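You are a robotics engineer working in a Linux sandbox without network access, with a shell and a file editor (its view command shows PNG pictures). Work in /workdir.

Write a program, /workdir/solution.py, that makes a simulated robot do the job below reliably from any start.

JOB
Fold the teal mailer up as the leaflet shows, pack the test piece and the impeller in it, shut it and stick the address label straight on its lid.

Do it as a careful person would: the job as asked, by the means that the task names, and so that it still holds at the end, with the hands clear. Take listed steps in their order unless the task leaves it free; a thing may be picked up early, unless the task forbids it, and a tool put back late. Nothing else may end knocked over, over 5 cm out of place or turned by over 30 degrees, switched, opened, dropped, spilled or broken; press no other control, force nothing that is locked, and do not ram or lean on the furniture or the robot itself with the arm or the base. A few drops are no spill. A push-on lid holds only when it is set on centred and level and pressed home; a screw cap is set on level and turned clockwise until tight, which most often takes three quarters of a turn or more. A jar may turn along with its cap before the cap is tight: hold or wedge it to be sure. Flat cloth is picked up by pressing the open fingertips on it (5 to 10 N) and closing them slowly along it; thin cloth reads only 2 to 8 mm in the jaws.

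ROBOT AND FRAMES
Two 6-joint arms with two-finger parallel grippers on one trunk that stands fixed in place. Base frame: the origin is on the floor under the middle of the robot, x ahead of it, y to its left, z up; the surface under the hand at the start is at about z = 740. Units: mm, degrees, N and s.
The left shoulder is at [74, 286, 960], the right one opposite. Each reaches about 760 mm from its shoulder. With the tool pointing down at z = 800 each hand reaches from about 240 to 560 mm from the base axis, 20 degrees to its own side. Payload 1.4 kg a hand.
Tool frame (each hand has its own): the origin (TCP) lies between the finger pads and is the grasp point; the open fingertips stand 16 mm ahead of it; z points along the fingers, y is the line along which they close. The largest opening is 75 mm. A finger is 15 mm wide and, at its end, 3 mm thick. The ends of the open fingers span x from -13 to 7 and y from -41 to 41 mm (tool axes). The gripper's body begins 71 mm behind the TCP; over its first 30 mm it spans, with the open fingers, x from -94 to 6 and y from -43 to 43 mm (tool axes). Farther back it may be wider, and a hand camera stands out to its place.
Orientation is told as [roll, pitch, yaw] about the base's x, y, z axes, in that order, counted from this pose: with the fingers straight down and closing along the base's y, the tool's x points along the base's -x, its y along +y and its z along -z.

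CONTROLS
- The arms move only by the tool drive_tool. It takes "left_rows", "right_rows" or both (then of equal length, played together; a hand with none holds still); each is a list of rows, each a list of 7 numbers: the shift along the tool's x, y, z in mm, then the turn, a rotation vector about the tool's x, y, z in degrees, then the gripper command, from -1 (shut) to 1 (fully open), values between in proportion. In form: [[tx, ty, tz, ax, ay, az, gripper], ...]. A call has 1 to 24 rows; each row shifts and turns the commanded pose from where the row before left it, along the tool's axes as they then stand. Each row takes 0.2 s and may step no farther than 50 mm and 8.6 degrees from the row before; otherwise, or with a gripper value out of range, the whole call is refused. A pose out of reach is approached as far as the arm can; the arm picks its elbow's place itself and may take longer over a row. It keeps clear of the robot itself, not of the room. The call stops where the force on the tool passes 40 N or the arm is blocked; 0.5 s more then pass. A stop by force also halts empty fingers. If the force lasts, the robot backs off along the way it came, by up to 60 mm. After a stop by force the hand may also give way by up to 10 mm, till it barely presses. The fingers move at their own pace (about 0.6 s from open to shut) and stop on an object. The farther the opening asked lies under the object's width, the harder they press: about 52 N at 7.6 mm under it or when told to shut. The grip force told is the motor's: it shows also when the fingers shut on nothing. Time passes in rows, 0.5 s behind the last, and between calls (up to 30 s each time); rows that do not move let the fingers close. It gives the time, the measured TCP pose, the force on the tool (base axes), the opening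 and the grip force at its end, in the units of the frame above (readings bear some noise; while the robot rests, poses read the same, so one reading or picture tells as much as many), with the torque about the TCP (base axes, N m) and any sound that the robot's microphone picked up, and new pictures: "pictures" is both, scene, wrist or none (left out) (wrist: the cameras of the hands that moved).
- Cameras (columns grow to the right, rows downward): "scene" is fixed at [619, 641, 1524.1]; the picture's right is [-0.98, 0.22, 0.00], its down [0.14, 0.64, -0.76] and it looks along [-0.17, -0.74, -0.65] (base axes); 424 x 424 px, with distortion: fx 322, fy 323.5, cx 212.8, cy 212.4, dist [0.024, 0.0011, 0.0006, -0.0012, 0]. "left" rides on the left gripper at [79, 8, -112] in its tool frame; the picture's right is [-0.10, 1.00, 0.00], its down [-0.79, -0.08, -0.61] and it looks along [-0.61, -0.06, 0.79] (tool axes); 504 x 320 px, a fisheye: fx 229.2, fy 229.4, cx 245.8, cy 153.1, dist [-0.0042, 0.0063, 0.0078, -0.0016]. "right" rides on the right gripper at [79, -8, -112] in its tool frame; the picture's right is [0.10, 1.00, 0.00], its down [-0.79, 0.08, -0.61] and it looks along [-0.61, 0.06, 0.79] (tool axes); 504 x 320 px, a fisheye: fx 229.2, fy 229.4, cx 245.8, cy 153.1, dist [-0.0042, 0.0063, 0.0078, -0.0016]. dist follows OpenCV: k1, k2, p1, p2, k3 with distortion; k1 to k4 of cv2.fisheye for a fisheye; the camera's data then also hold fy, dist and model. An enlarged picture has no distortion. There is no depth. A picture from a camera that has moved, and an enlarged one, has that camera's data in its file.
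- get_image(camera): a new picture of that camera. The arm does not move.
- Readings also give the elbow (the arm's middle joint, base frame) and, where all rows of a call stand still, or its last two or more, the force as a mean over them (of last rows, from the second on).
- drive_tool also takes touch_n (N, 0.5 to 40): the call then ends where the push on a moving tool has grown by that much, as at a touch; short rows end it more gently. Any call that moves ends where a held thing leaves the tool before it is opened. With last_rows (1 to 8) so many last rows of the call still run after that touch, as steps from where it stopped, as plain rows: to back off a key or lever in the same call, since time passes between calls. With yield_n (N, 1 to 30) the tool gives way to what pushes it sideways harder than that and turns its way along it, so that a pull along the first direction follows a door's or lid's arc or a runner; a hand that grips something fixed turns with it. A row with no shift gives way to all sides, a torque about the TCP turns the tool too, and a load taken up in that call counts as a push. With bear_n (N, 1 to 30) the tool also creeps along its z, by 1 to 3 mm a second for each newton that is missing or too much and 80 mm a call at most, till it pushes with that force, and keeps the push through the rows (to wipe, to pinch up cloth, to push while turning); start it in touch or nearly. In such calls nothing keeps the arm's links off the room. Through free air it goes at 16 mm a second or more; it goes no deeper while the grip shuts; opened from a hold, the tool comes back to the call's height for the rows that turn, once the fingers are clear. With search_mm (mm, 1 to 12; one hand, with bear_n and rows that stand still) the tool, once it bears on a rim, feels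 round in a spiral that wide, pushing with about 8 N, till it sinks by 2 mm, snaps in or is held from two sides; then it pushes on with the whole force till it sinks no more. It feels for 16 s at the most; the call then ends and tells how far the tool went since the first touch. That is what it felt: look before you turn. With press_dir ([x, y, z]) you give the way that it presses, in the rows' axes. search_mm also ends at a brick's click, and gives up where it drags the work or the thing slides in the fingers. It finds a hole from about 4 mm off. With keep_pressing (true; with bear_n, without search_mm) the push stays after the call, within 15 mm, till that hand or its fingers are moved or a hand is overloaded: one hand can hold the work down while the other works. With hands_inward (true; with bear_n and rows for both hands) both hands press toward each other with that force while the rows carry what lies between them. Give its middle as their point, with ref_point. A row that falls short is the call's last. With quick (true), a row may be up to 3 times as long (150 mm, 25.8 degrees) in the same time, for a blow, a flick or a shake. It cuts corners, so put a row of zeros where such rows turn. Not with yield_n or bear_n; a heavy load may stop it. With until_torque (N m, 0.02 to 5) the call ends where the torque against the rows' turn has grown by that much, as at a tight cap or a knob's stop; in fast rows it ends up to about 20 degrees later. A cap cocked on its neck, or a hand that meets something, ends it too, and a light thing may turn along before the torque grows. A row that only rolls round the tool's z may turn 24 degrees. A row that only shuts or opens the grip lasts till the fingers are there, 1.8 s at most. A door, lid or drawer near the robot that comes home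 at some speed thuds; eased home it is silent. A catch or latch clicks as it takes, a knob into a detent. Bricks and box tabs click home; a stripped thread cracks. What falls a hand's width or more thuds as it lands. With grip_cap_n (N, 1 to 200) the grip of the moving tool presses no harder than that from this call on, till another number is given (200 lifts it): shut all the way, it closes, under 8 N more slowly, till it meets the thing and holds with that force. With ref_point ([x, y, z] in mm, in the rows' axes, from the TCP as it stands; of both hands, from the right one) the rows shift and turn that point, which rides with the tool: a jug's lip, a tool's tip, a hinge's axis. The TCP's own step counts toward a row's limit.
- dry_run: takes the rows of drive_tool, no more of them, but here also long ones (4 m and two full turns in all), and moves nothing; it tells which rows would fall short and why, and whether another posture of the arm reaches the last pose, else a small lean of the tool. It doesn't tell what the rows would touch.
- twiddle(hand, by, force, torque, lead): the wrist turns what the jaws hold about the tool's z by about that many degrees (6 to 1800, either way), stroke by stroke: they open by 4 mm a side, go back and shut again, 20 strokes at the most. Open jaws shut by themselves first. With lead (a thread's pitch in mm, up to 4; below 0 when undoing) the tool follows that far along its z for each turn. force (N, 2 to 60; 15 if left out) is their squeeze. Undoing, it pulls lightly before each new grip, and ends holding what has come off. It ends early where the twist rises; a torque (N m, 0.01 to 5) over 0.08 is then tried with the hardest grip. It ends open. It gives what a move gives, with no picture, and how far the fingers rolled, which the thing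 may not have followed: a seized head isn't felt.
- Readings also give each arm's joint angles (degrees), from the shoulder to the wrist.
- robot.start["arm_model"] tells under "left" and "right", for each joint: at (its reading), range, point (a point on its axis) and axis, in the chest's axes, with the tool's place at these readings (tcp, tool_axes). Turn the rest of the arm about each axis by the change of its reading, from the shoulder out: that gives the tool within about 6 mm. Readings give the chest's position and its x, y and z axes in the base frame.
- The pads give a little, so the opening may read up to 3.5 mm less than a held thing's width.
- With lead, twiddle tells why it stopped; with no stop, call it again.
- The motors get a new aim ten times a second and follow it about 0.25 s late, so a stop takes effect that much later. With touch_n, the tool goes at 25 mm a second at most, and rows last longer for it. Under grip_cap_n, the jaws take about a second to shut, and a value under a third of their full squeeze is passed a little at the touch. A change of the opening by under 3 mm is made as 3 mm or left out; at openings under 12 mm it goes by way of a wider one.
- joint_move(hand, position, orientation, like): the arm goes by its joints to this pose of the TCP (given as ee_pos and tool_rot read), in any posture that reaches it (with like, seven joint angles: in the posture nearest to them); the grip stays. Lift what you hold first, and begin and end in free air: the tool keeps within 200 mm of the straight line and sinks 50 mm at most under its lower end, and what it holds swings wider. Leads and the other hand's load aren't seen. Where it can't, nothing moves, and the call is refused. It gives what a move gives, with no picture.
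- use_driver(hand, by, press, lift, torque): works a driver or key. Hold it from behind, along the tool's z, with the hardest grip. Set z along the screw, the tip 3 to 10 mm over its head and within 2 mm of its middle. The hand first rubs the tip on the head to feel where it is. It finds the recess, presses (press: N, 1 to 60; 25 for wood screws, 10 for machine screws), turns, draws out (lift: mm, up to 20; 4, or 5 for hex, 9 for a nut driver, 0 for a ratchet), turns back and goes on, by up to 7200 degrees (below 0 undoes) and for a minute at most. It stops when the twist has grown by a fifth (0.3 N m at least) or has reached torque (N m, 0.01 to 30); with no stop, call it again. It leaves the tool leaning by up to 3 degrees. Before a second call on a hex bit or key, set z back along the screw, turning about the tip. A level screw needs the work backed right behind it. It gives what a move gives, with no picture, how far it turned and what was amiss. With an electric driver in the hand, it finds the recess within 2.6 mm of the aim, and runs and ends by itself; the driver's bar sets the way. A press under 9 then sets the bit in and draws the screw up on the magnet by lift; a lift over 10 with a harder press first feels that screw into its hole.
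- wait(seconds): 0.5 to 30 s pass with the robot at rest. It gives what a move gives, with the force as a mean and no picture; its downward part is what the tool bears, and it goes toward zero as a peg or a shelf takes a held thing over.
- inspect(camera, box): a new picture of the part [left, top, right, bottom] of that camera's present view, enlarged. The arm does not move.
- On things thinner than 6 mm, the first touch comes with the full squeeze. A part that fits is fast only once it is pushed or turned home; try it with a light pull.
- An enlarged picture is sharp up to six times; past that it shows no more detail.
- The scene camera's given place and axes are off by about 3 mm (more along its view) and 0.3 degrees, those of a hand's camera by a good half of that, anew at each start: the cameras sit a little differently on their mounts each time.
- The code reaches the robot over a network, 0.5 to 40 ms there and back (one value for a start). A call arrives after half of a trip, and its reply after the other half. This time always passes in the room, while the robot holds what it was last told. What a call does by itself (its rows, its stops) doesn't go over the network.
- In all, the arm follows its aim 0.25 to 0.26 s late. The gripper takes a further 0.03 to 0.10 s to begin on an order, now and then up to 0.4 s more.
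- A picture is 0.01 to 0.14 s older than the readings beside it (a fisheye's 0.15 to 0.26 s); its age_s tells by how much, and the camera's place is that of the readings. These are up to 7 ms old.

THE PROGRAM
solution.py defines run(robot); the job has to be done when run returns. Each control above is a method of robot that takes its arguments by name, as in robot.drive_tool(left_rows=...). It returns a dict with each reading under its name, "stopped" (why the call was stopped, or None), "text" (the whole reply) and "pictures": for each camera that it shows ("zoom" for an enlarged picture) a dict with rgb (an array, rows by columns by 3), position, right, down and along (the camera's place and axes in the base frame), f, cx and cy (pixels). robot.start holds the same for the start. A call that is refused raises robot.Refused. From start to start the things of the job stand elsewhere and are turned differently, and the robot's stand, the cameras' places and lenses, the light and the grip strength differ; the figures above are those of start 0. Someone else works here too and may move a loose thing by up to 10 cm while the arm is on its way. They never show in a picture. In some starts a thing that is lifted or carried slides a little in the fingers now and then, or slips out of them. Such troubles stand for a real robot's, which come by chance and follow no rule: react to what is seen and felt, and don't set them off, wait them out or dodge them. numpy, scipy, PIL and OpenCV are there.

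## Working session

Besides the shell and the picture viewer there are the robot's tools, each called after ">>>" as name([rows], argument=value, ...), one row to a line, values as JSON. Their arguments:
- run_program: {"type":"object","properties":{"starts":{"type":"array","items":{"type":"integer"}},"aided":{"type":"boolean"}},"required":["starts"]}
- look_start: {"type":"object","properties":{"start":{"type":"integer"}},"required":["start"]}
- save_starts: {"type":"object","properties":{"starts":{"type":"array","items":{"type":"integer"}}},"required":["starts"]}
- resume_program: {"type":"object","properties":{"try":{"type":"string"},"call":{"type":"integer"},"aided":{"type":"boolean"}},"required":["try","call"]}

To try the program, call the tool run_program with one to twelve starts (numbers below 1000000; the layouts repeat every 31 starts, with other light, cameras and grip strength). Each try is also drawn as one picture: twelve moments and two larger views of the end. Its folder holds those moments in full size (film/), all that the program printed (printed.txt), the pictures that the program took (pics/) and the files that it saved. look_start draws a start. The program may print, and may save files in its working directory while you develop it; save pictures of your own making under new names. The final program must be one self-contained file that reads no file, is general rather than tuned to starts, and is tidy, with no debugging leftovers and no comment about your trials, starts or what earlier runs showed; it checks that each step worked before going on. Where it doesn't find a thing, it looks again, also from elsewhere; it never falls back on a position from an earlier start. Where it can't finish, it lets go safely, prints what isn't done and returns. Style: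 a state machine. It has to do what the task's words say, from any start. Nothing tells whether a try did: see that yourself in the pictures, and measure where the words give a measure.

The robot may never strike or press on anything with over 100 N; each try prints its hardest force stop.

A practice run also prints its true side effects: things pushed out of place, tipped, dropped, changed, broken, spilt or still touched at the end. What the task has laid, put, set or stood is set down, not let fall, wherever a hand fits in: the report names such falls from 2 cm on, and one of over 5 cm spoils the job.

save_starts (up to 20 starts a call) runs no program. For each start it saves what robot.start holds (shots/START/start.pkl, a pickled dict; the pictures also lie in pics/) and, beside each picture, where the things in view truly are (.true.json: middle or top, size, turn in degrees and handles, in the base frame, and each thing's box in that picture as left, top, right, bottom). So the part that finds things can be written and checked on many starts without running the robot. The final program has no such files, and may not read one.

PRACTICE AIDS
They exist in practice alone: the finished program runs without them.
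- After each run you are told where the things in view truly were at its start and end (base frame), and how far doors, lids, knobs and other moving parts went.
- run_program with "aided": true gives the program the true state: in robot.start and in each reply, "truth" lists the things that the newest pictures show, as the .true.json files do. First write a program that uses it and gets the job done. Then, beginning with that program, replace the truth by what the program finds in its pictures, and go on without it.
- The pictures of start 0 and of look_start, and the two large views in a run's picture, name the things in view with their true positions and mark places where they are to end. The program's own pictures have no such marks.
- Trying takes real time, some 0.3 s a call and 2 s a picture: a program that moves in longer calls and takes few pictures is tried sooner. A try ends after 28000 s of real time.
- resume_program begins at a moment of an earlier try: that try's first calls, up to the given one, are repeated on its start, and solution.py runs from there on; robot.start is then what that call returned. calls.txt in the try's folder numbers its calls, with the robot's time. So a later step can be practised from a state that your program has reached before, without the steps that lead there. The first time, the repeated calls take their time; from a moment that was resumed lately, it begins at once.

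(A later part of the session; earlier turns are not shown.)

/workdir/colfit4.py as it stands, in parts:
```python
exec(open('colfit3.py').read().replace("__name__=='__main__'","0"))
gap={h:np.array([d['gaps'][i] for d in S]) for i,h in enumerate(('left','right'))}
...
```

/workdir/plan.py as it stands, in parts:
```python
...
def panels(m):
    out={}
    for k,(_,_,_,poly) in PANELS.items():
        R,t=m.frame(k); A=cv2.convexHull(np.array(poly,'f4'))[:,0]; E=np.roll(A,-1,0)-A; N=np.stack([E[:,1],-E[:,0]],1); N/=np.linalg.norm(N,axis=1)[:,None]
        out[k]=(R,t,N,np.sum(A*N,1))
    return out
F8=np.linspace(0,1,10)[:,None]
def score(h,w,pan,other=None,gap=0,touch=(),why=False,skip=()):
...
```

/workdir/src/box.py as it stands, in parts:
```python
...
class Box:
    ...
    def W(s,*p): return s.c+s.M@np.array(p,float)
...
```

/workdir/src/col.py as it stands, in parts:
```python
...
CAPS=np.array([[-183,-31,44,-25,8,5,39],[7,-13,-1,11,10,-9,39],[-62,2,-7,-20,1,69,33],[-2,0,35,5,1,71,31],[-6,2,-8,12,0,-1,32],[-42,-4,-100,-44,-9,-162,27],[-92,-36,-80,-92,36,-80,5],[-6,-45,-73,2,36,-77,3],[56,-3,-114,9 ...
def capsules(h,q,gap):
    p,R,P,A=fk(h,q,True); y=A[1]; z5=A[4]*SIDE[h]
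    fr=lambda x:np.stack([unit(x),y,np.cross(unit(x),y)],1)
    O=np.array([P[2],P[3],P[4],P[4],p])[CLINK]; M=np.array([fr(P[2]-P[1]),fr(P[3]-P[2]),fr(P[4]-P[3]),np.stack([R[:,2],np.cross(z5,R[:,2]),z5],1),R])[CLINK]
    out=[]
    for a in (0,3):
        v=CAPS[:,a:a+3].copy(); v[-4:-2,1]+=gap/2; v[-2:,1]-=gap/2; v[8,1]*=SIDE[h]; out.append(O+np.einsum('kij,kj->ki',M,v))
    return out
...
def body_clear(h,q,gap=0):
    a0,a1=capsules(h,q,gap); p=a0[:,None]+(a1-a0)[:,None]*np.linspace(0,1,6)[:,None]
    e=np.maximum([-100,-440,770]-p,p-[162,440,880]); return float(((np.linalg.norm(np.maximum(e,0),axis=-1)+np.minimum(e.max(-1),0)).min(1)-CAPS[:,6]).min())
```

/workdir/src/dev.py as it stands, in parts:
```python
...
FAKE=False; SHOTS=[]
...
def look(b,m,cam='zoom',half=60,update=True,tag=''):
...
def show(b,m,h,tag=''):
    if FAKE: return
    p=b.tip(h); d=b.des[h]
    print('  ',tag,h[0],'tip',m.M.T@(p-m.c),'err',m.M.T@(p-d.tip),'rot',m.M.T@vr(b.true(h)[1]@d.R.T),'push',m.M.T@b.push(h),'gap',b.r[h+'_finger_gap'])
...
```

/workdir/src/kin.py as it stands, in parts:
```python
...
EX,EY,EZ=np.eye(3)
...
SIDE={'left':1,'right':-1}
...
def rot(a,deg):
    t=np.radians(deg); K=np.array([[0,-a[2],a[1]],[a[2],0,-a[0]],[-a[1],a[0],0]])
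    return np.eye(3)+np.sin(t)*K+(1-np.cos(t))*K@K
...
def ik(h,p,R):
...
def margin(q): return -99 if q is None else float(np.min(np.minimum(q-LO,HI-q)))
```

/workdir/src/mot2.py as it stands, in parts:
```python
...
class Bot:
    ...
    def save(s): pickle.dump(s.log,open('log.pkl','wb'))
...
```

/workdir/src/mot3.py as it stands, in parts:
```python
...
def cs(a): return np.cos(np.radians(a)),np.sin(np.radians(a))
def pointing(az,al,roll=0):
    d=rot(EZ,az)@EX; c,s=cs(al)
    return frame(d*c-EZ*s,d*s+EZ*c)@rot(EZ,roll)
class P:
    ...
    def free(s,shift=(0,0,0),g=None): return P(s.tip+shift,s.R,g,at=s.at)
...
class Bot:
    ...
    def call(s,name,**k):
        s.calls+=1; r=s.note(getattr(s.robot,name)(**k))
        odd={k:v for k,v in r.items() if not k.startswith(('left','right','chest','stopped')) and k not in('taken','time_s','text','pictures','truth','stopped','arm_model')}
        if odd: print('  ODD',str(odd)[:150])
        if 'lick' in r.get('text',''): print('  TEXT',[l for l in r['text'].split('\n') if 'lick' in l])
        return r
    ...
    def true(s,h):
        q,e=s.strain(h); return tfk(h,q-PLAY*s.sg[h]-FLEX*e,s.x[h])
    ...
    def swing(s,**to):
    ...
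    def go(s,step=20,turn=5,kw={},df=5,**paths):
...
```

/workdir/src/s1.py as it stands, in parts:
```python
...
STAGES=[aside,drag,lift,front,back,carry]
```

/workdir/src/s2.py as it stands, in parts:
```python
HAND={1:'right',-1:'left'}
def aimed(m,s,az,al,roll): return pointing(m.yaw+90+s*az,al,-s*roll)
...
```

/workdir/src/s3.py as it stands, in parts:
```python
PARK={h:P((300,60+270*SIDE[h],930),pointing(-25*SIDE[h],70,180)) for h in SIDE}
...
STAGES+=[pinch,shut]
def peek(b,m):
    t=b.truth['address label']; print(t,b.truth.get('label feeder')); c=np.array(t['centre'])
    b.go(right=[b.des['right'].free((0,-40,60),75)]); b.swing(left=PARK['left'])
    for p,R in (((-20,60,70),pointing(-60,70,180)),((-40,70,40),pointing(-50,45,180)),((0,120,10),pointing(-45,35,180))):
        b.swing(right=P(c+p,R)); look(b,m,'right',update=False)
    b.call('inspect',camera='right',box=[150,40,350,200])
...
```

View /workdir/pics/m.png

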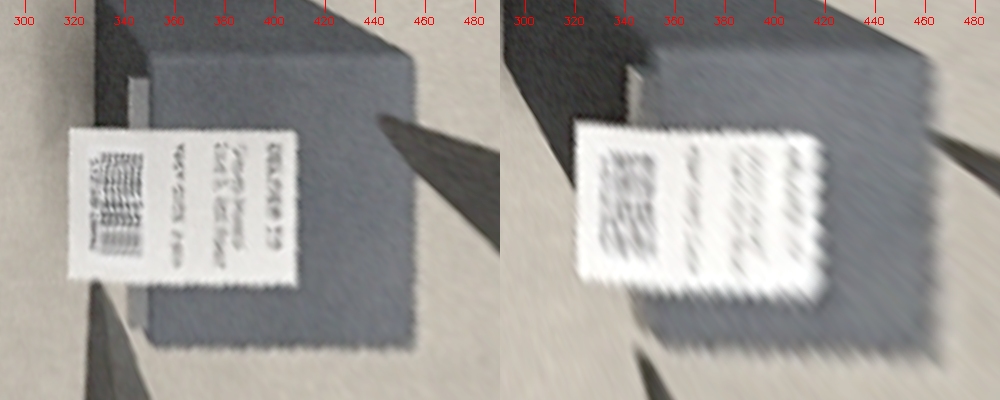

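```bash
cd /workdir && cat > /tmp/p4.py <<'EOF'
import sys; sys.path.insert(0,'/workdir'); import os; os.chdir('/workdir')
from plan import *
import json,glob,pickle
for s in pickle.load(open('runs/055_start22/shots.pkl','rb'))[-1:]: print([t['name'] for t in s['truth'] if 'teal' not in t['name']]); print([t for t in s['truth'] if 'inside' in t['name'] or 'goal' in t['name']])
for n in range(31):
    T={}
    for f in glob.glob(f'shots/{n}/pics/*.true.json'):
        for t in json.load(open(f))['things']: T[t['name']]=t
    t=T.get('address label')
    if not t: print(n,'none',T.get('label feeder',{}).get('centre')); continue
    az=t['yaw']+90; d=rot(EZ,az)@EX; tip=np.array(t['centre'])-d*33; out=[]
    for al in (10,20,30,40):
        best_=[]
        for roll in (90,-90):
            w=P(tip-d*25,pointing(az,al,roll)); q=ik('right',w.p,w.R); best_.append(min(margin(q),body_clear('right',q,30)) if q is not None else -99)
        out.append('%3.0f/%3.0f'%tuple(best_))
    print(n,t['centre'][:2],az,*out)
EOF
python3 /tmp/p4.py | cut -c1-300
```

```text
['test piece', 'impeller', 'address label']
[{'name': 'teal mailer inside', 'top': [432.0, 63.0, 743.0], 'size': [142.0, 86.0], 'yaw': -98.0}]
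0 [477.0, -477.0] -35.0 -18/-32   6/ -8  23/ 15  29/ 21
1 [338.0, -453.0] 10.0 -42/-40 -43/-35 -40/-13 -35/  7
2 [278.0, -428.0] -25.0 -128/-160 -117/-70 -94/-37 -26/-31
3 [353.0, -389.0] -1.0 -151/-48 -151/-40 -103/-21 -11/  2
4 [232.0, -335.0] -22.0 -82/-80 -84/-85 -58/-68 -45/-58
5 [368.0, -412.0] -1.0 -87/-49 -73/-25 -19/-10  -6/ 10
6 [406.0, -194.0] -16.0 -41/-48  -5/-30  14/-13  31/-15
7 [572.0, -258.0] -9.0  -3/-14  19/  8  38/ 20  45/ 19
8 [418.0, -324.0] 2.0 -76/-60 -54/-31  -7/ -1   0/  5
9 [248.0, -429.0] -3.0 -75/-58 -71/-35 -53/-23 -58/-23
10 [419.0, -375.0] -11.0 -66/-64 -41/-38  -2/ -2   3/  4
11 [437.0, -255.0] -35.0  11/-34  20/-25  30/-29  41/-29
12 [530.0, -399.0] 23.0  -4/ 19   2/ 31  -5/ 39  -9/ 47
13 [504.0, -295.0] -25.0  -1/-25  26/  2  33/  6  39/  3
14 [512.0, -427.0] 21.0  -2/ 22  -1/ 29  -8/ 37 -12/ 46
15 [538.0, -399.0] 37.0  -5/ 13 -22/ 22 -29/ 31 -31/ 41
16 [366.0, -371.0] 9.0 -164/-42 -72/-26 -14/-12  -7/ 11
17 [424.0, -313.0] -8.0 -60/-73 -29/-50   1/ -5   6/  1
18 [421.0, -374.0] -31.0 -40/-65  -8/-38  12/ -3  18/  3
19 [471.0, -440.0] 1.0 -41/-26 -17/ -2  12/ 26  11/ 31
20 [450.0, -441.0] 1.0 -61/-42 -19/-11   8/ 23   9/ 28
21 [444.0, -471.0] 31.0 -58/  8 -55/ 18 -52/ 28 -49/ 38
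22 [363.0, -390.0] 0.0 -157/-50 -162/-39 -55/-18  -9/  6
23 [389.0, -424.0] 6.0 -57/-47 -39/ -2  -9/ 17  -4/ 22
24 [328.0, -479.0] -39.0 -77/-160 -54/-88 -11/-44  -2/ -8
25 [392.0, -359.0] -24.0 -55/-88 -13/-74   2/-23   7/ -5
26 [544.0, -428.0] 30.0   4/ 17 -12/ 24 -20/ 33 -23/ 43
27 [530.0, -287.0] -2.0 -22/-26   2/ -2  22/ 20  28/ 26
28 [346.0, -308.0] -25.0 -53/-156 -39/-158  -9/-99  10/-10
29 [313.0, -268.0] -22.0 -74/-86 -46/-55 -16/-52   6/-36
30 [348.0, -408.0] -31.0 -66/-149 -35/-149  -6/-107  -1/-11
```

```bash
cd /workdir && cat > /tmp/p5.py <<'EOF'
import sys; sys.path.insert(0,'/workdir'); import os; os.chdir('/workdir')
from plan import *
import json,glob,pickle
def grip(c,az,be,th,flip,depth=11,back=0):
    L=rot(EZ,az); B=L@rot(EY,th)   # x along the label toward the feeder
    z=B@[*cs(be),0]; n=B[:,2]*flip; R=np.stack([np.cross(n,z),n,z],1)
    y=-np.clip(be/45,-1,1)*18
    return P(c+L@[-45+depth,y,0]-z*back,R)
def clear(h,w,c,az,gap=24):
    q=ik(h,w.p,w.R)
    if margin(q)<3: return -50
    a0,a1=capsules(h,q,gap); a0[9:]+=.2*(a1-a0)[9:]; pts=(a0[:,None]+(a1-a0)[:,None]*F8).reshape(-1,3); r=np.repeat(CAPS[:,6],10)
    p=(pts-c)@rot(EZ,az); e=np.maximum([-21,-60,-75]-p,p-[97,60,0]); d=np.linalg.norm(np.maximum(e,0),axis=1)+np.minimum(e.max(1),0)-r
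    d=d*np.clip(75/np.linalg.norm(pts-w.tip,axis=1),1,3)
    return min(2*margin(q),body_clear(h,q,gap),d.min(),(pts[:,2]-TABLE-r).min())
if __name__=='__main__':
  for n in range(31):
    T={}
    for f in glob.glob(f'shots/{n}/pics/*.true.json'):
        for t in json.load(open(f))['things']: T[t['name']]=t
    t=T.get('address label'); az=t['yaw']+90; c=np.array(t['centre']); out=[]
    for th in (0,15,30,45,60):
        S=[(min(clear(h,grip(c,az,be,th,fl,back=k),c,az) for k in (0,30)),h[0],be,fl) for h in SIDE for be in range(-105,106,15) for fl in (1,-1)]
        out.append('%3.0f %s%4d%+d'%max(S))
    print('%2d'%n,c[:2].astype(int),'%3d'%az,*out,sep=' |')
EOF
python3 /tmp/p5.py | cut -c1-300
```

```text
 0 |[ 477 -477] |-35 |-50 r 105+1 | 29 r -15-1 | 46 r   0-1 | 54 r  15-1 | 47 r  15-1
 1 |[ 338 -453] | 10 |-27 r  15-1 |-14 r  15+1 | 28 r  30+1 | 35 r  15+1 | 46 r   0+1
 2 |[ 278 -428] |-25 | 12 l -90+1 | 20 l -90+1 | 22 l -90+1 | 21 r -30-1 | 24 l -60+1
 3 |[ 353 -389] | -1 | 12 l -90+1 | 20 l -90+1 | 22 l -90+1 | 36 r  15+1 | 44 r   0+1
 4 |[ 232 -335] |-22 |-14 l-105+1 |  1 l-105+1 |-15 l -60-1 | -1 r -60-1 |  4 r -45-1
 5 |[ 368 -412] | -1 | 12 l -90+1 | 20 l -90+1 | 22 l -90+1 | 36 r  15+1 | 46 r   0+1
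 6 |[ 406 -194] |-16 |-23 l -75-1 | 27 r -30-1 | 43 l -60+1 | 57 l -15+1 | 47 r  15-1
 7 |[ 572 -258] | -9 | 22 l   0-1 | 51 l -15+1 | 60 l -30+1 | 57 r  15-1 | 47 r  15-1
 8 |[ 418 -324] |  2 | 22 l -75+1 | 36 l -75+1 | 34 l -75+1 | 43 l -45+1 | 47 r -15+1
 9 |[ 248 -429] | -3 |-21 l-105+1 |-23 r  45-1 | 11 r  45+1 | 15 r  30+1 | 17 r  30+1
10 |[ 419 -375] |-11 | 22 l -75+1 | 40 l -60+1 | 45 l -60+1 | 43 l -45+1 | 47 r -15+1
11 |[ 437 -255] |-35 | 22 l -75+1 | 46 l -45+1 | 60 l -30+1 | 57 l -15+1 | 47 l -15+1
12 |[ 530 -399] | 23 |-50 r 105+1 | 52 r   0+1 | 63 r -15+1 | 57 r -15+1 | 47 r -15+1
13 |[ 504 -295] |-25 | 22 l -75+1 | 49 l -30+1 | 63 l -15+1 | 57 r  15-1 | 47 r  15-1
14 |[ 512 -427] | 21 |-50 r 105+1 | 50 r   0+1 | 63 r -15+1 | 57 r -15+1 | 47 r -15+1
15 |[ 538 -399] | 37 |-50 r 105+1 | 51 r -15+1 | 63 r -15+1 | 57 r -15+1 | 47 r -15+1
16 |[ 366 -371] |  9 |  6 l -90+1 | 12 l -90+1 | 19 r  45+1 | 36 r  15+1 | 46 r   0+1
17 |[ 424 -313] | -8 | 22 l -60+1 | 36 l -75+1 | 45 l -60+1 | 51 l -30+1 | 47 r  15-1
18 |[ 421 -374] |-31 | 22 l -75+1 | 46 l -45+1 | 60 l -30+1 | 46 r   0-1 | 47 r  15-1
19 |[ 471 -440] |  1 |-50 r 105+1 | 38 r  15+1 | 50 r   0+1 | 50 r   0+1 | 47 r -15+1
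20 |[ 450 -441] |  1 |-50 r 105+1 | 30 r  15+1 | 43 r   0+1 | 50 r   0+1 | 47 r -15+1
21 |[ 444 -471] | 31 |-50 r 105+1 | 38 r -15+1 | 63 r -15+1 | 57 r -15+1 | 47 r -15+1
22 |[ 363 -390] |  0 | 12 l -90+1 | 20 l -90+1 | 22 l -90+1 | 36 r  15+1 | 46 r   0+1
23 |[ 389 -424] |  6 |  9 l -90+1 | 17 l -90+1 | 28 r  30+1 | 50 r   0+1 | 47 r -15+1
24 |[ 328 -479] |-39 |-27 r  60-1 | 13 r -45-1 | 28 r -30-1 | 34 r -15-1 | 41 r   0-1
25 |[ 392 -359] |-24 | 22 l -75+1 | 42 l -60+1 | 47 l -45+1 | 51 l -30+1 | 46 r   0-1
26 |[ 544 -428] | 30 |-50 r 105+1 | 51 r -15+1 | 63 r -15+1 | 57 r -15+1 | 47 r -15+1
27 |[ 530 -287] | -2 | 22 l -30+1 | 49 l -30+1 | 60 l -30+1 | 57 r  15-1 | 47 r  15-1
28 |[ 346 -308] |-25 | 14 l -75+1 | 33 l -75+1 | 34 l -60+1 | 43 l -45+1 | 45 r   0-1
29 |[ 313 -268] |-22 |-14 l-105+1 |  8 l -75+1 | 28 l -75+1 | 29 r -15-1 | 38 r   0-1
30 |[ 348 -408] |-31 | 22 l -75+1 | 42 l -60+1 | 45 l -60+1 | 43 l -45+1 | 39 r   0-1
```

```bash
cd /workdir && python3 - <<'EOF'
s=open('src/s3.py').read(); s=s[:s.index('def peek')]
s+='''def lab(b,cam='left',box=None):
    if FAKE: return
    r=b.call('get_image',camera=cam) if box is None else b.call('inspect',camera=cam,box=box)
    t=[t for t in r['truth'] if t['name']=='address label']; print('   label',[{k:v for k,v in x.items() if k not in('name','box')} for x in t],'gap',b.r['right_finger_gap'])
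def peel(b,m):
    t=b.truth['address label']; c=np.array(t['centre']); L=rot(EZ,t['yaw']+90); h='right'
    B=L@rot(EY,45); z=B@[*cs(15),0]; n=B[:,2]; R=np.stack([np.cross(n,z),n,z],1)
    Q=lambda x,z,gap:P(c+L@[-45+x,-5,z],R,gap,at=(1,-gap/2,16))
    b.go(right=[b.des['right'].free((0,-40,60),26)]); b.swing(left=P(c+[-20,120,20],pointing(-85,25,0),75))
    b.swing(right=Q(-20,60,26)); b.go(right=[Q(-20,-12,26),Q(11,-12,26)]); show(b,m,h); lab(b); lab(b,'right')
    b.go(right=[Q(11,-6,26),Q(11,0,26)],step=4); lab(b)
    b.go(right=[Q(11,0,g) for g in (20,13,6,0,0,0)]); lab(b); lab(b,'right')
    b.go(right=[Q(15,15,0),Q(22,30,0)],step=6); show(b,m,h); lab(b)
    b.go(right=[Q(35,50,0),Q(45,70,0)],step=8); show(b,m,h); lab(b)
    b.go(right=[Q(45,110,0)],step=8); show(b,m,h); lab(b); lab(b,'right')
STAGES+=[peel]
'''
open('src/s3.py','w').write(s)
EOF
./dv s1,s2,s3 055:shut
```

```text
resume runs/055_start22 call 231
 peel
    b.go(right=[b.des['right'].free((0,-40,60),26)]); b.swing(left=P(c+[-20,120,20],pointing(-85,25,0),75))
                                                      ~~~~~~~^^^^^^^^^^^^^^^^^^^^^^^^^^^^^^^^^^^^^^^^^^^^^^
  File "solution.py", line 135, in swing
    Q={h:(s.joints(h,s.des[h]),s.joints(h,w)) for h,w in to.items()}
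                               ~~~~~~~~^^^^^
  File "solution.py", line 129, in joints
    if margin(q)<1 or np.linalg.norm(vr(R.T@w.R))>20: raise RuntimeError(f'reach {h} {w.tip} {q}')
                                                      ^^^^^^^^^^^^^^^^^^^^^^^^^^^^^^^^^^^^^^^^^^^^
RuntimeError: reach left [ 343. -270.  835.] [ 53.2  57.5  89.8 -32.4  60.1 112.3]

robot time 1
```

```bash
cd /workdir && sed -i 's/P(c+\[-20,120,20\],pointing(-85,25,0),75)/P(c+[10,100,60],pointing(-88,45,180),75)/' src/s3.py && ./dv s1,s2,s3 055:shut
```

```text
resume runs/055_start22 call 231
ile "solution.py", line 531, in peel
    b.go(right=[b.des['right'].free((0,-40,60),26)]); b.swing(left=P(c+[10,100,60],pointing(-88,45,180),75))
                                                      ~~~~~~~^^^^^^^^^^^^^^^^^^^^^^^^^^^^^^^^^^^^^^^^^^^^^^^
  File "solution.py", line 135, in swing
    Q={h:(s.joints(h,s.des[h]),s.joints(h,w)) for h,w in to.items()}
                               ~~~~~~~~^^^^^
  File "solution.py", line 129, in joints
    if margin(q)<1 or np.linalg.norm(vr(R.T@w.R))>20: raise RuntimeError(f'reach {h} {w.tip} {q}')
                                                      ^^^^^^^^^^^^^^^^^^^^^^^^^^^^^^^^^^^^^^^^^^^^
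RuntimeError: reach left [ 373. -290.  875.] None

robot time 1
```

```bash
cd /workdir && sed -i 's/P(c+\[10,100,60\],pointing(-88,45,180),75)/P(c+[20,140,110],pointing(-85,20,180),75)/' src/s3.py && ./dv s1,s2,s3 055:shut
```

```text
resume runs/055_start22 call 231
  ! arm -15 body 83 joint 12 body/edge@22/23 {'left': array([ 383., -250.,  925.])}
  ! arm -5 body 19 joint 20 edge/edge@4/25 {'right': array([ 298., -395.,  875.])}
== mark peel call 241
robot time 22
```

```bash
cd /workdir && python3 - <<'EOF'
s=open('src/s3.py').read()
s=s.replace("b.swing(left=P(c+[20,140,110],pointing(-85,20,180),75))\n    b.swing(right=Q(-20,60,26));","b.swing(right=Q(-20,60,26)); b.go(left=[b.des['left'].free((0,0,60))]); b.swing(left=P(c+[40,140,100],pointing(-85,20,180),75))\n   ")
open('src/s3.py','w').write(s)
EOF
./dv s1,s2,s3 055:shut
```

```text
resume runs/055_start22 call 231
== mark peel call 242
robot time 23
```

>>> resume_program(try="runs/055_start22", call=231, aided=true)

```text
start 22: the program ran to its end; ended at 397 s after 20 calls; force stops 0; side effects: sp label is still touched; picture: runs/057_start22/film.png
truly, at the start (base frame, mm): teal mailer middle [433.0, -12.0, 741.0], turned -180.0 degrees; test piece middle [264.0, 212.0, 749.0], turned 80.0 degrees; teal mailer inside top [433.0, -16.0, 743.0], turned -180.0 degrees; impeller middle [492.0, 318.0, 749.0], turned -51.0 degrees; address label middle [363.0, -390.0, 815.0], turned -90.0 degrees; teal mailer right lid wing middle [328.0, -187.0, 741.0], turned to 0.0 degrees (shut 90.0, open 0.0); teal mailer lid middle [433.0, -187.0, 741.0], turned to -0.0 degrees (shut 90.0, open 0.0); teal mailer right back ear middle [318.0, -99.0, 741.0], turned to 0.0 degrees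 (shut 90.0, open 0.0); teal mailer back wall middle [433.0, -100.0, 741.0], turned to -0.0 degrees (shut 90.0, open 0.0); teal mailer tuck flap middle [433.0, -269.0, 741.0], turned to -0.0 degrees (shut 90.0, open 0.0); teal mailer right outer wall middle [308.0, -12.0, 741.0], turned to -0.0 degrees (shut 90.0, open 0.0); teal mailer left lid wing middle [538.0, -187.0, 741.0], turned to 0.0 degrees (shut 90.0, open 0.0); teal mailer right front ear middle [318.0, 74.0, 741.0], turned to -0.0 degrees (shut 90.0, open 0.0); label feeder middle [401.0, -390.0, 777.0], turned -90.0 degrees; teal mailer right wall top middle [273.0, -12.0, 741.0], turned to 0.0 degrees (shut 90.0, open 0.0); teal mailer right inner wall middle [239.0, -12.0, 741.0], turned to 0.0 degrees (shut 90.0, open 0.0)
truly, at the end (base frame, mm): teal mailer middle [428.0, 64.0, 741.0], turned -98.0 degrees; address label middle [379.0, -392.0, 900.0], turned -91.0 degrees; label feeder middle [401.0, -390.0, 777.0], turned -90.0 degrees; teal mailer right wall top middle [415.0, -25.0, 805.0], turned to 88.9 degrees (shut 90.0, open 0.0); teal mailer right outer wall middle [415.0, -29.0, 773.0], turned to 89.6 degrees (shut 90.0, open 0.0); teal mailer right inner wall middle [416.0, -22.0, 774.0], turned to 90.4 degrees (shut 90.0, open 0.0); teal mailer lid middle [429.0, 64.0, 802.0], turned to 91.5 degrees (shut 90.0, open 0.0); teal mailer back wall middle [484.0, 56.0, 773.0], turned to 90.9 degrees (shut 90.0, open 0.0); teal mailer tuck flap middle [375.0, 71.0, 772.0], turned to 88.1 degrees (shut 90.0, open 0.0); teal mailer front wall middle [372.0, 72.0, 773.0], turned to 89.4 degrees (shut 90.0, open 0.0); teal mailer left lid wing middle [440.0, 140.0, 780.0], turned to 102.5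 degrees (shut 90.0, open 0.0); teal mailer left wall top middle [441.0, 153.0, 805.0], turned to 86.7 degrees (shut 90.0, open 0.0); teal mailer left inner wall middle [440.0, 149.0, 774.0], turned to 92.7 degrees (shut 90.0, open 0.0); teal mailer left outer wall middle [441.0, 156.0, 773.0], turned to 89.6 degrees (shut 90.0, open 0.0)
truly, parts that move: teal mailer right lid wing turns from 90 (shut) to 0 (open) degrees: 0 at the start, 0 to 103.2 on the way, 103.2 at the end; teal mailer lid turns from 90 (shut) to 0 (open) degrees: -0 at the start, -0 to 91.5 on the way, 91.5 at the end; teal mailer right back ear turns from 90 (shut) to 0 (open) degrees: 0 at the start, 0 to 0 on the way, 0 at the end; teal mailer back wall turns from 90 (shut) to 0 (open) degrees: -0 at the start, -0 to 90.9 on the way, 90.9 at the end; teal mailer tuck flap turns from 90 (shut) to 0 (open) degrees: -0 at the start, -0 to 88.1 on the way, 88.1 at the end; teal mailer right outer wall turns from 90 (shut) to 0 (open) degrees: -0 at the start, -0 to 89.6 on the way, 89.6 at the end; teal mailer left lid wing turns from 90 (shut) to 0 (open) degrees: 0 at the start, 0 to 102.5 on the way, 102.5 at the end; teal mailer right front ear turns from 90 (shut) to 0 (open) degrees: -0 at the start, -0 to 89.5 on the way, 89.5 at the end
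    r tip [465.7 -33.8  62.2] err [-2.6  0.3 -0.8] rot [-0.5  0.  -0.2] push [ 2.2 -3.8  3.5] gap 26.4
   label [{'centre': [363.0, -390.0, 815.0], 'size': [60.0, 90.0, 0.0], 'yaw': -90.0, 'tilt': 0, 'foot_top_z': [814.0, 816.0]}] gap 26.4
   label [{'centre': [363.0, -390.0, 815.0], 'size': [60.0, 90.0, 0.0], 'yaw': -90.0, 'tilt': 0, 'foot_top_z': [814.0, 816.0]}] gap 26.4
   label [{'centre': [364.0, -390.0, 820.0], 'size': [60.0, 90.0, 0.0], 'yaw': -90.0, 'tilt': 0, 'foot_top_z': [815.0, 826.0]}] gap 26.4
   label [{'centre': [366.0, -390.0, 825.0], 'size': [60.0, 90.0, 0.0], 'yaw': -90.0, 'tilt': 0, 'foot_top_z': [815.0, 836.0]}] gap 0.4
   label [{'centre': [366.0, -390.0, 825.0], 'size': [60.0, 90.0, 0.0], 'yaw': -90.0, 'tilt': 0, 'foot_top_z': [815.0, 836.0]}] gap 0.4
    r tip [465.8 -22.8 105.3] err [-0.9  0.5  0.3] rot [ 0.2 -0.1 -0. ] push [ 0.6 -1.4  0.8] gap 0.4
   label [{'centre': [367.0, -391.0, 836.0], 'size': [60.0, 90.0, 0.0], 'yaw': -91.0, 'tilt': 26, 'foot_top_z': [815.0, 856.0]}] gap 0.4
    r tip [462.4  -1.1 145.5] err [-1.1 -0.7  0.5] rot [-0.2 -0.1 -0.1] push [ 0.6 -0.8  0.9] gap 0.4
   label [{'centre': [379.0, -392.0, 861.0], 'size': [60.0, 90.0, 0.0], 'yaw': -91.0, 'tilt': 51, 'foot_top_z': [827.0, 896.0]}] gap 0.4
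    r tip [462.1  -1.1 184.4] err [-1.5 -0.6 -0.6] rot [-0.4 -0.1 -0.1] push [ 0.9 -1.5  1.5] gap 0.4
   label [{'centre': [379.0, -392.0, 900.0], 'size': [60.0, 90.0, 0.0], 'yaw': -91.0, 'tilt': 51, 'foot_top_z': [866.0, 935.0]}] gap 0.4
   label [{'centre': [379.0, -392.0, 900.0], 'size': [60.0, 90.0, 0.0], 'yaw': -91.0, 'tilt': 51, 'foot_top_z': [866.0, 935.0]}] gap 0.4
== mark peel call 251
```

```bash
cd /workdir && python3 - <<'EOF'
import glob
from PIL import Image
fs=sorted(glob.glob('runs/057_start22/pics/*.png')); print([f[-13:] for f in fs])
ims=[Image.open(f).convert('RGB').crop((150,0,370,170)).resize((330,255),Image.LANCZOS) for f in fs]
M=Image.new('RGB',(330*3,255*3))
for i,im in enumerate(ims[:9]): M.paste(im,(330*(i%3),255*(i//3)))
M.save('pics/m.png')
EOF
```

```text
['/285_zoom.png', '/292_left.png', '293_right.png', '/295_left.png', '/297_left.png', '298_right.png', '/301_left.png', '/303_left.png', '/305_left.png', '306_right.png']
```

View /workdir/pics/m.png

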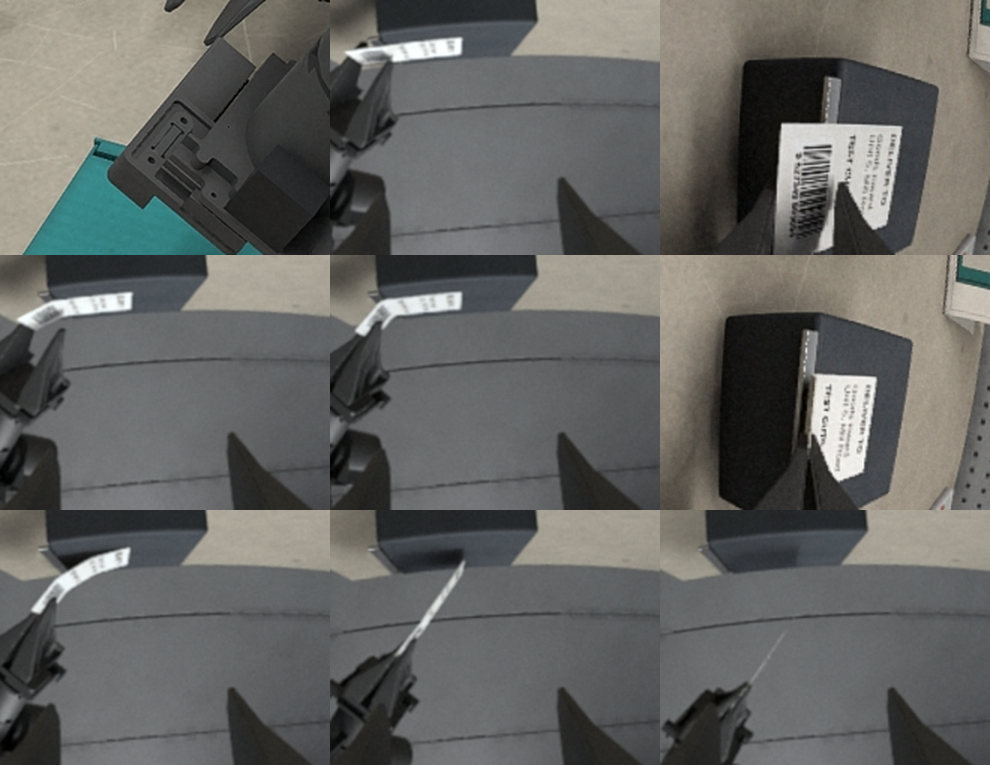

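```bash
cd /workdir && python3 -c "
from PIL import Image
im=Image.open('runs/055_start22/film.png'); im.crop((0,600,1280,1000)).save('pics/m.png')"
```

```text
(no output)
```

View /workdir/pics/m.png

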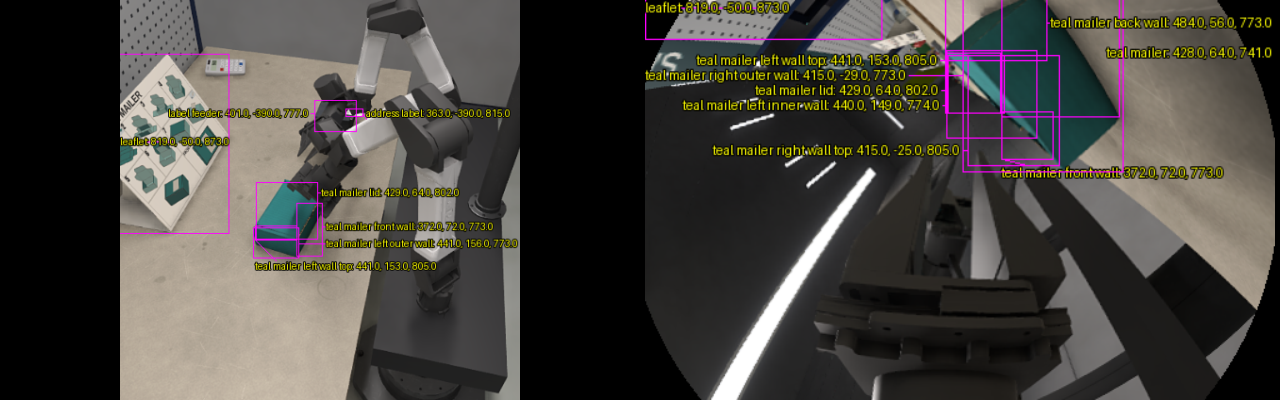

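```bash
cd /workdir && cat >> src/s3.py <<'EOF'
def stick(b,m):
    h='right'; W,M=m.W,m.M; t=b.truth['address label']; p,R=b.true(h); X=25; Z=66
    U=rot(EZ,-15*np.sign(1))  # label axes in the tool's
    u=R@rot(EY,-15)@EZ; v=R@rot(EY,15)@EZ; d=rot(EZ,t['yaw']+90)@EX; u=max((u,v),key=lambda x:x@d); n=R[:,1]; G=R.T@np.stack([u,np.cross(n,u),n],1)
    c=np.array(t['centre']); end=(np.array([0,0,16.])+G[:,0]*-13); end+=G[:,1]*((c-p-R@end)@(R@G[:,1])); print(G,end,(c-p-R@end)@R@G)
    def at(y,z,pitch=22,g=None,F=(0,0,0)): return P(W(X,y,z),M@rot(EZ,90)@rot(EY,pitch)@G.T,g,M@F,at=end+13*G[:,0])
    b.swing(left=PARK['left']); b.swing(right=at(-25,Z+80))
    b.swing(left=P(W(-70,10,Z+70),aimed(m,-1,80,55,180),0))
    b.go(right=[at(-25,Z+42)]); show(b,m,h); lab(b)
    b.go(right=[at(-25,Z+32)],step=4); show(b,m,h); lab(b)
    b.go(right=[at(-27.5,Z+20),at(-29.5,Z+10),at(-30,Z+4,F=(0,0,-1))],step=4); show(b,m,h); lab(b); look(b,m,update=False)
    Rl=aimed(m,-1,70,60,180); Q=lambda x,y,z,f=0:P(W(x,y,Z+z),Rl,F=f*Rl[:,2])
    b.go(left=[Q(X,20,25),Q(X,20,0),Q(X,20,-2,8)],step=15); show(b,m,'left'); lab(b)
    b.go(right=[at(-30,Z+9,g=12),at(-30,Z+9)]); lab(b)
    b.go(right=[at(-40,Z+9),at(-55,Z+12)],step=4); show(b,m,h); lab(b)
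    b.go(right=[at(-90,Z+40)]); lab(b,'right')
    b.go(left=[Q(X,20,0),Q(X,20,40)]); lab(b); look(b,m)
STAGES+=[stick]
EOF
./dv s1,s2,s3 057:peel
```

```text
resume runs/057_start22 call 251
[[-0.3  1.   0. ]
 [ 0.  -0.   1. ]
 [ 1.   0.3 -0. ]] [ 7.2 -0.   4.5] [41.7 -0.  -6.4]
  ! arm 89 body -6 joint 4 edge/fing@0/9 {'right': array([394.8,  43.4, 810. ])}
  ~ right lid:edge+8 fear+:edge+1 outer+:edge-2 top+:edge-2 inner+:edge+3 wing+:edge+9 | stick b.go(right=[at(-27.5,Z+20),at(-29.5,Z+10),at(-30,Z+4,F=(0,0,
  ~ left lid:fing+1 | stick b.go(left=[Q(X,20,25),Q(X,20,0),Q(X,20,-2,8)],step=15); show
  ! arm -5 body 6 joint 4 rail/fing@0/2 {'right': array([394.8,  43.4, 815. ])}
  ! arm -1 body -4 joint 4 rail/fing@0/7 {'right': array([370.1,  46.9, 818. ])}
  ~ right outer+:edge+9 | stick b.go(right=[at(-40,Z+9),at(-55,Z+12)],step=4); show(b,m,h); 
 f in todo: f(b,m); mark(b,m,f.__name__)
                   ~^^^^^
  File "solution.py", line 554, in stick
    b.go(right=[at(-90,Z+40)]); lab(b,'right')
    ~~~~^^^^^^^^^^^^^^^^^^^^^^
  File "solution.py", line 153, in go
    f=k/m; q=s.joints(h,P(a0+(t.tip-a0)*f,a.R@rv(vr(a.R.T@t.R)*f),at=t.at))
             ~~~~~~~~^^^^^^^^^^^^^^^^^^^^^^^^^^^^^^^^^^^^^^^^^^^^^^^^^^^^^^
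  File "solution.py", line 129, in joints
    if margin(q)<1 or np.linalg.norm(vr(R.T@w.R))>20: raise RuntimeError(f'reach {h} {w.tip} {q}')
                                                      ^^^^^^^^^^^^^^^^^^^^^^^^^^^^^^^^^^^^^^^^^^^^
RuntimeError: reach right [335.4  51.8 846. ] [ 72.   22.7 141.9 -39.4 147.6 112.8]

robot time 20
```

```bash
cd /workdir && cat > /tmp/p6.py <<'EOF'
import sys; sys.path.insert(0,'/tmp')
from p5 import *
def shutbox(c,yaw):
    m=Box(c,yaw); m.a={k:90. for k in m.a}; return m
for c,yaw in (((430,55),-95),((430,40),-85),((450,30),-80),((460,0),-70),((450,30),-65)):
    m=shutbox(c,yaw); pan=panels(m); print(c,yaw)
    for th in (22,32,42):
        row=[]
        for fl in (1,-1):
            for be in (-45,-30,-15,0,15,30,45):
                B=rot(EZ,yaw+90)@rot(EY,th); z=B@[*cs(be),0]; n=B[:,2]*fl; R=np.stack([np.cross(n,z),n,z],1)
                row.append(min(score('right',P(m.W(25,y,zz),R),pan,gap=0,skip=[k for k in pan if zz<80]) for y,zz in ((-30,72),(-60,85),(-25,130))))
        print('  ',th,np.array(row).round().astype(int))
EOF
python3 /tmp/p6.py | cut -c1-200
```

```text
(430, 55) -95
   22 [-50 -50 -50 -50 -50 -22 -50 -50 -50  22   3  -6 -14 -25]
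   32 [-50 -50 -50 -50 -50 -50  -2 -50 -50  35  30  24  23   8]
   42 [-50 -50 -50 -50 -50 -50 -50 -50 -50  36  51  58  52  40]
(430, 40) -85
   22 [-50 -50 -50 -50 -12 -50 -50 -50  14  10  -1  -7 -13 -50]
   32 [-50 -50 -50 -50   9  12  -2 -50  16  31  27  28  25  13]
   42 [-50 -50 -50 -50 -50  13   0 -50  19  36  51  61  52  40]
(450, 30) -80
   22 [-50 -50 -50   3   3   9  -2 -50  14  23   6  -3  -7 -50]
   32 [-50 -50 -50   9  24  12  -2 -50  16  35  43  40  33  31]
   42 [-50 -50 -50 -50  18  13   0 -50  19  36  51  64  52  40]
(460, 0) -70
   22 [-50 -50   8  11  17  10  -2  -4  14   8   2   2  10  15]
   32 [-50 -50  23  39  27  12  -2  -4  16  35  45  44  48  43]
   42 [-50 -50  19  34  26  13   0  -1  19  36  51  64  52  40]
(450, 30) -65
   22 [-50  13   7  14  24  10  -2  -4  14   2   0   3  15  23]
   32 [-50 -50  28  39  27  12  -2  -4  16  35  42  44  52  43]
   42 [-50 -50  24  34  26  13   0  -1  19  36  51  64  52  40]
```

```bash
cd /workdir && cat > /tmp/p7.py <<'EOF'
import sys; sys.path.insert(0,'/tmp')
from p5 import *
for n in range(31):
    T={}
    for f in glob.glob(f'shots/{n}/pics/*.true.json'):
        for t in json.load(open(f))['things']: T[t['name']]=t
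    t=T.get('address label'); az=t['yaw']+90; c=np.array(t['centre']); out=[]
    for fl in (-1,1):
      for th in (45,55,65,75,85):
        S=[(min(clear('right',grip(c,az,be,th,fl,back=k),c,az) for k in (0,30)),be) for be in range(-20,31,10)]
        out.append('%3.0f%4d'%max(S))
    print('%2d'%n,c[:2].astype(int),'%3d'%az,*out,sep=' |')
EOF
python3 /tmp/p7.py | cut -c1-200
```

```text
 0 |[ 477 -477] |-35 | 58  10 | 52  10 | 45  10 | 39  10 | 31  10 | 41  10 | 40   0 | 40   0 | 37   0 | 31   0
 1 |[ 338 -453] | 10 |-50  30 |-50  30 |-50  30 |-50  30 |  7 -20 | 32  10 | 48   0 | 45 -10 | 39 -10 | 31 -10
 2 |[ 278 -428] |-25 |-50  30 | 18 -20 | 26 -20 | 32   0 | 31  10 | -9  30 | -1   0 |  8   0 | 18   0 | 30   0
 3 |[ 353 -389] | -1 |-50  30 | 18 -20 | 33 -10 | 35   0 | 31   0 | 34  10 | 38  10 | 43   0 | 39 -10 | 31 -10
 4 |[ 232 -335] |-22 |-29 -10 |-16 -10 | -4 -20 |  7 -20 | 12 -20 |-48  30 |-40  30 |-38  30 |-19 -10 |-11 -10
 5 |[ 368 -412] | -1 |-50  30 | 20 -20 | 35 -10 | 29 -10 | 29   0 | 41  10 | 48   0 | 45 -10 | 39 -10 | 31 -10
 6 |[ 406 -194] |-16 | 50   0 | 52  10 | 45  10 | 39  10 | 31  10 |-50  30 | 17  30 | 15  30 | 16  20 | 12  20
 7 |[ 572 -258] | -9 | 58  10 | 52  10 | 45  10 | 39  10 | 31  10 | 41  10 | 38  10 | 35   0 | 36   0 | 31   0
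 8 |[ 418 -324] |  2 | 31 -20 | 39  10 | 43   0 | 39  10 | 31  10 | 37  10 | 45   0 | 45 -10 | 39 -10 | 31 -10
 9 |[ 248 -429] | -3 |-50  30 |-50  30 |-50  30 |  4 -20 | 13 -10 | 15  30 | 16  30 | 15  30 | 14  20 | 17   0
10 |[ 419 -375] |-11 | 31 -20 | 43   0 | 45  10 | 39  10 | 31  10 | 32  10 | 44   0 | 45 -10 | 39 -10 | 31 -10
11 |[ 437 -255] |-35 | 58  10 | 52  10 | 45  10 | 39  10 | 31  10 |-50  30 |-50  30 |-50  30 |-50  30 |-50  30
12 |[ 530 -399] | 23 | 10 -20 |  6 -20 |-50  30 |-50  30 |-50  30 | 58 -10 | 52 -10 | 45 -10 | 39 -10 | 31 -10
13 |[ 504 -295] |-25 | 58  10 | 52  10 | 45  10 | 39  10 | 31  10 | 31  20 | 29  20 | 26  20 | 19  20 | 20  10
14 |[ 512 -427] | 21 |-50  30 |-50  30 |-50  30 |-50  30 |-50  30 | 58 -10 | 52 -10 | 45 -10 | 39 -10 | 31 -10
15 |[ 538 -399] | 37 |-50  30 |-50  30 |-50  30 |-50  30 |-50  30 | 58 -10 | 52 -10 | 45 -10 | 39 -10 | 31 -10
16 |[ 366 -371] |  9 |-50  30 | 13 -10 | 33 -10 | 29 -10 | 22   0 | 41  10 | 47   0 | 45 -10 | 39 -10 | 31 -10
17 |[ 424 -313] | -8 | 40 -10 | 47   0 | 45  10 | 39  10 | 31  10 | 31  20 | 40 -10 | 43   0 | 39 -10 | 31 -10
18 |[ 421 -374] |-31 | 46   0 | 48  10 | 45  10 | 39  10 | 31  10 | 23  30 | 34  10 | 35  10 | 29  10 | 27   0
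19 |[ 471 -440] |  1 | 35 -10 | 34 -10 | 33 -10 | 29 -10 | 24   0 | 56 -10 | 52 -10 | 45 -10 | 39 -10 | 31 -10
20 |[ 450 -441] |  1 | 32 -10 | 32 -10 | 31 -10 | 29 -10 | 22   0 | 50   0 | 52 -10 | 45 -10 | 39 -10 | 31 -10
21 |[ 444 -471] | 31 |-50  30 |-50  30 |-50  30 |-50  30 |-50  30 | 58 -10 | 52 -10 | 45 -10 | 39 -10 | 31 -10
22 |[ 363 -390] |  0 |-50  30 | 20 -20 | 35 -10 | 33   0 | 31   0 | 41  10 | 40   0 | 45 -10 | 39 -10 | 31 -10
23 |[ 389 -424] |  6 |-50  30 | 21 -20 | 26 -20 | 21 -10 | 22 -10 | 50   0 | 49 -10 | 45 -10 | 39 -10 | 31 -10
24 |[ 328 -479] |-39 | 31 -20 | 38 -10 | 45  10 | 39  10 | 31  10 | 15  20 | 28  10 | 43   0 | 39 -10 | 31 -10
25 |[ 392 -359] |-24 | 41 -10 | 45   0 | 45  10 | 39  10 | 31  10 | 22  30 | 29  20 | 38   0 | 37   0 | 31   0
26 |[ 544 -428] | 30 |-50  30 |-50  30 |-50  30 |-50  30 |-50  30 | 58 -10 | 52 -10 | 45 -10 | 39 -10 | 31 -10
27 |[ 530 -287] | -2 | 58  10 | 52  10 | 45  10 | 39  10 | 31  10 | 50   0 | 48   0 | 45 -10 | 39 -10 | 31 -10
28 |[ 346 -308] |-25 | 41 -10 | 38 -10 | 43   0 | 39  10 | 31  10 |-50  30 |  8  30 | 21  10 | 29  10 | 22  10
29 |[ 313 -268] |-22 | 31 -20 | 36 -10 | 43   0 | 39  10 | 31  10 |-50  30 |-50  30 |  9  10 | 21  10 | 22  10
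30 |[ 348 -408] |-31 | 31 -20 | 38 -10 | 43   0 | 39  10 | 31  10 |  4  20 | 24  20 | 37   0 | 37   0 | 31 -10
```

```bash
cd /workdir && python3 - <<'EOF'
s=open('src/s3.py').read(); s=s[:s.index('def lab(')]
s+='''def turn(b,m):
    to=Box((465,-10),-62)
    def at(x,s,out=0,f=0,up=0): return P(x.W(s*(97+out),0,42+up),aimed(x,s,55+s*(-90-x.yaw)*.8,50,180),0,x.M@[-s*f,0,0])
    both=lambda x,**k:{HAND[s]:at(x,s,**k) for s in (1,-1)}
    b.go(right=[b.des['right'].free((0,-40,40),0)]); b.swing(**both(m,out=30,up=70))
    way=[both(m,out=15),both(m),both(m,f=6)]+[both(Box(m.c+(to.c-m.c)*f,m.yaw+(to.yaw-m.yaw)*f),f=6) for f in (.25,.5,.75,1)]+[both(to),both(to,out=15),both(to,out=30,up=70)]
    b.go(**{h:[w[h] for w in way] for h in SIDE},step=14); look(b,m,'left')
def lab(b,cam='left',box=None):
    if FAKE: return
    r=b.call('get_image',camera=cam) if box is None else b.call('inspect',camera=cam,box=box); m=NOW['m']
    for t in r['truth']:
        if t['name']=='address label':
            x=b.truth['teal mailer']; print('   label',rot(EZ,-x['yaw'])@(np.array(t['centre'])-[*x['centre'][:2],TABLE]),t['yaw']-x['yaw'],t['tilt'],t['foot_top_z'],'box',x['centre'],x['yaw'],'gap',b.r['right_finger_gap'])
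def peel(b,m):
    t=b.truth['address label']; c=np.array(t['centre']); L=rot(EZ,t['yaw']+90); h='right'
    B=L@rot(EY,55); z=B@[*cs(0),0]; n=B[:,2]; R=np.stack([np.cross(n,z),n,z],1)
    Q=lambda x,z,gap:P(c+L@[-45+x,0,z],R,gap,at=(1,-gap/2,16))
    b.swing(right=Q(-20,60,26)); b.go(right=[Q(-20,-12,26),Q(11,-12,26)]); show(b,m,h)
    b.go(right=[Q(11,-6,26),Q(12,0,26)]+[Q(13,2,g) for g in (20,13,6,0,0,0)],step=4); lab(b,'right')
    b.go(right=[Q(17,15,0),Q(24,30,0),Q(38,55,0),Q(45,75,0),Q(45,110,0)],step=8); lab(b,'right')
def stick(b,m):
    h='right'; W,M=m.W,m.M; t=b.truth['address label']; p,R=b.true(h); X=25; Z=66
    G=np.stack([EZ,EX,EY],1); c=np.array(t['centre']); print((c-p-R@[1,0,16])@R@G)
    def at(y,z,pitch=32,g=None,F=(0,0,0)): return P(W(X,y,z),M@rot(EZ,90)@rot(EY,pitch)@G.T,g,M@F)
    b.swing(right=at(-19,Z+90),left=P(W(-80,10,Z+70),aimed(m,-1,60,55,180),0))
    b.go(right=[at(-19,Z+55)]); show(b,m,h); lab(b)
    b.go(right=[at(-19,Z+42)],step=4); show(b,m,h); lab(b)
    b.go(right=[at(-23,Z+32),at(-27,Z+20),at(-29.5,Z+10),at(-30,Z+6)],step=4); show(b,m,h); lab(b)
    Rl=aimed(m,-1,60,60,180); Q=lambda x,y,z,f=0:P(W(x,y,Z+z),Rl,F=f*Rl[:,2])
    b.go(left=[Q(X,28,25),Q(X,28,0),Q(X,28,-2,8)],step=15); show(b,m,'left'); lab(b)
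    b.go(right=[at(-30,Z+12,g=12),at(-30,Z+12)]); lab(b)
    b.go(right=[at(-40,Z+12),at(-55,Z+14)],step=4); show(b,m,h); lab(b)
    b.go(right=[at(-80,Z+40)]); lab(b,'right')
    b.go(left=[Q(X,28,0),Q(X,28,40)]); lab(b); look(b,m)
STAGES+=[turn,peel,stick]
'''
open('src/s3.py','w').write(s)
EOF
./dv s1,s2,s3 055:shut
```

```text
resume runs/055_start22 call 231
  ~ left lid:fing+1 fear-:fing+3 outer-:fing-2 top-:fing-2 inner-:fing+1 wing-:fing+3 | turn b.go(**{h:[w[h] for w in way] for h in SIDE},step=14); look(
  ~ right outer+:fing+7 top+:fing+7 | turn b.go(**{h:[w[h] for w in way] for h in SIDE},step=14); look(
== mark turn call 235
== mark peel call 239
[ 90.1   0.  -63.1]
               ~^^^^^
  File "solution.py", line 547, in stick
    b.swing(right=at(-19,Z+90),left=P(W(-80,10,Z+70),aimed(m,-1,60,55,180),0))
    ~~~~~~~^^^^^^^^^^^^^^^^^^^^^^^^^^^^^^^^^^^^^^^^^^^^^^^^^^^^^^^^^^^^^^^^^^^
  File "solution.py", line 135, in swing
    Q={h:(s.joints(h,s.des[h]),s.joints(h,w)) for h,w in to.items()}
                               ~~~~~~~~^^^^^
  File "solution.py", line 129, in joints
    if margin(q)<1 or np.linalg.norm(vr(R.T@w.R))>20: raise RuntimeError(f'reach {h} {w.tip} {q}')
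                                                      ^^^^^^^^^^^^^^^^^^^^^^^^^^^^^^^^^^^^^^^^^^^^
RuntimeError: reach right [405.7  41.9 896. ] [ 61.5  20.4 111.4  12.5 143.2 111.7]

robot time 25
```

```bash
cd /workdir && python3 - <<'EOF'
s=open('src/s3.py').read()
s=s.replace("for h in SIDE},step=14); look(b,m,'left')","for h in SIDE},step=14); m.c[:]=to.c; m.yaw=to.yaw; look(b,m,'left')")
s=s.replace("b.go(right=[b.des['right'].free((0,-40,40),0)]); b.swing(**both","b.go(right=[b.des['right'].free((0,-40,40),0)],left=[b.des['left'].free((0,0,40),0)]); b.swing(**both")
open('src/s3.py','w').write(s)
EOF
./dv s1,s2,s3 055:shut
```

```text
resume runs/055_start22 call 231
  ~ left lid:fing+1 fear-:fing+3 outer-:fing-2 top-:fing-2 inner-:fing+1 wing-:fing+3 | turn b.go(**{h:[w[h] for w in way] for h in SIDE},step=14); m.c[:
  ~ right outer+:fing+7 top+:fing+7 | turn b.go(**{h:[w[h] for w in way] for h in SIDE},step=14); m.c[:
== mark turn call 235
== mark peel call 239
[ 90.1   0.  -63.1]
  ! arm 9 body 153 joint 59 rail/fing@11/12 {'left': array([501.5, -18.9, 804. ])}
  ~ left lid:fing-4 | stick b.go(left=[Q(X,28,25),Q(X,28,0),Q(X,28,-2,8)],step=15); show
  ! arm -6 body 69 joint 25 rail/fing@0/2 {'right': array([450.2, -46.2, 818. ])}
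  ! arm -2 body 54 joint 22 rail/fing@0/7 {'right': array([428.2, -57.9, 820. ])}
== mark stick call 248
robot time 41
```

```bash
cd /workdir && sed -i 's/Rl=aimed(m,-1,60,60,180)/Rl=aimed(m,-1,95,48,180)/; s/P(W(-80,10,Z+70),aimed(m,-1,60,55,180),0)/P(W(-60,20,Z+70),aimed(m,-1,95,48,180),0)/' src/s3.py && ./dv s1,s2,s3 055:shut
```

```text
resume runs/055_start22 call 231
  ~ left lid:fing+1 fear-:fing+3 outer-:fing-2 top-:fing-2 inner-:fing+1 wing-:fing+3 | turn b.go(**{h:[w[h] for w in way] for h in SIDE},step=14); m.c[:
  ~ right outer+:fing+7 top+:fing+7 | turn b.go(**{h:[w[h] for w in way] for h in SIDE},step=14); m.c[:
== mark turn call 235
== mark peel call 239
[ 90.1   0.  -63.1]
  ~ left lid:fing-4 | stick b.go(left=[Q(X,28,25),Q(X,28,0),Q(X,28,-2,8)],step=15); show
== mark stick call 248
robot time 40
```

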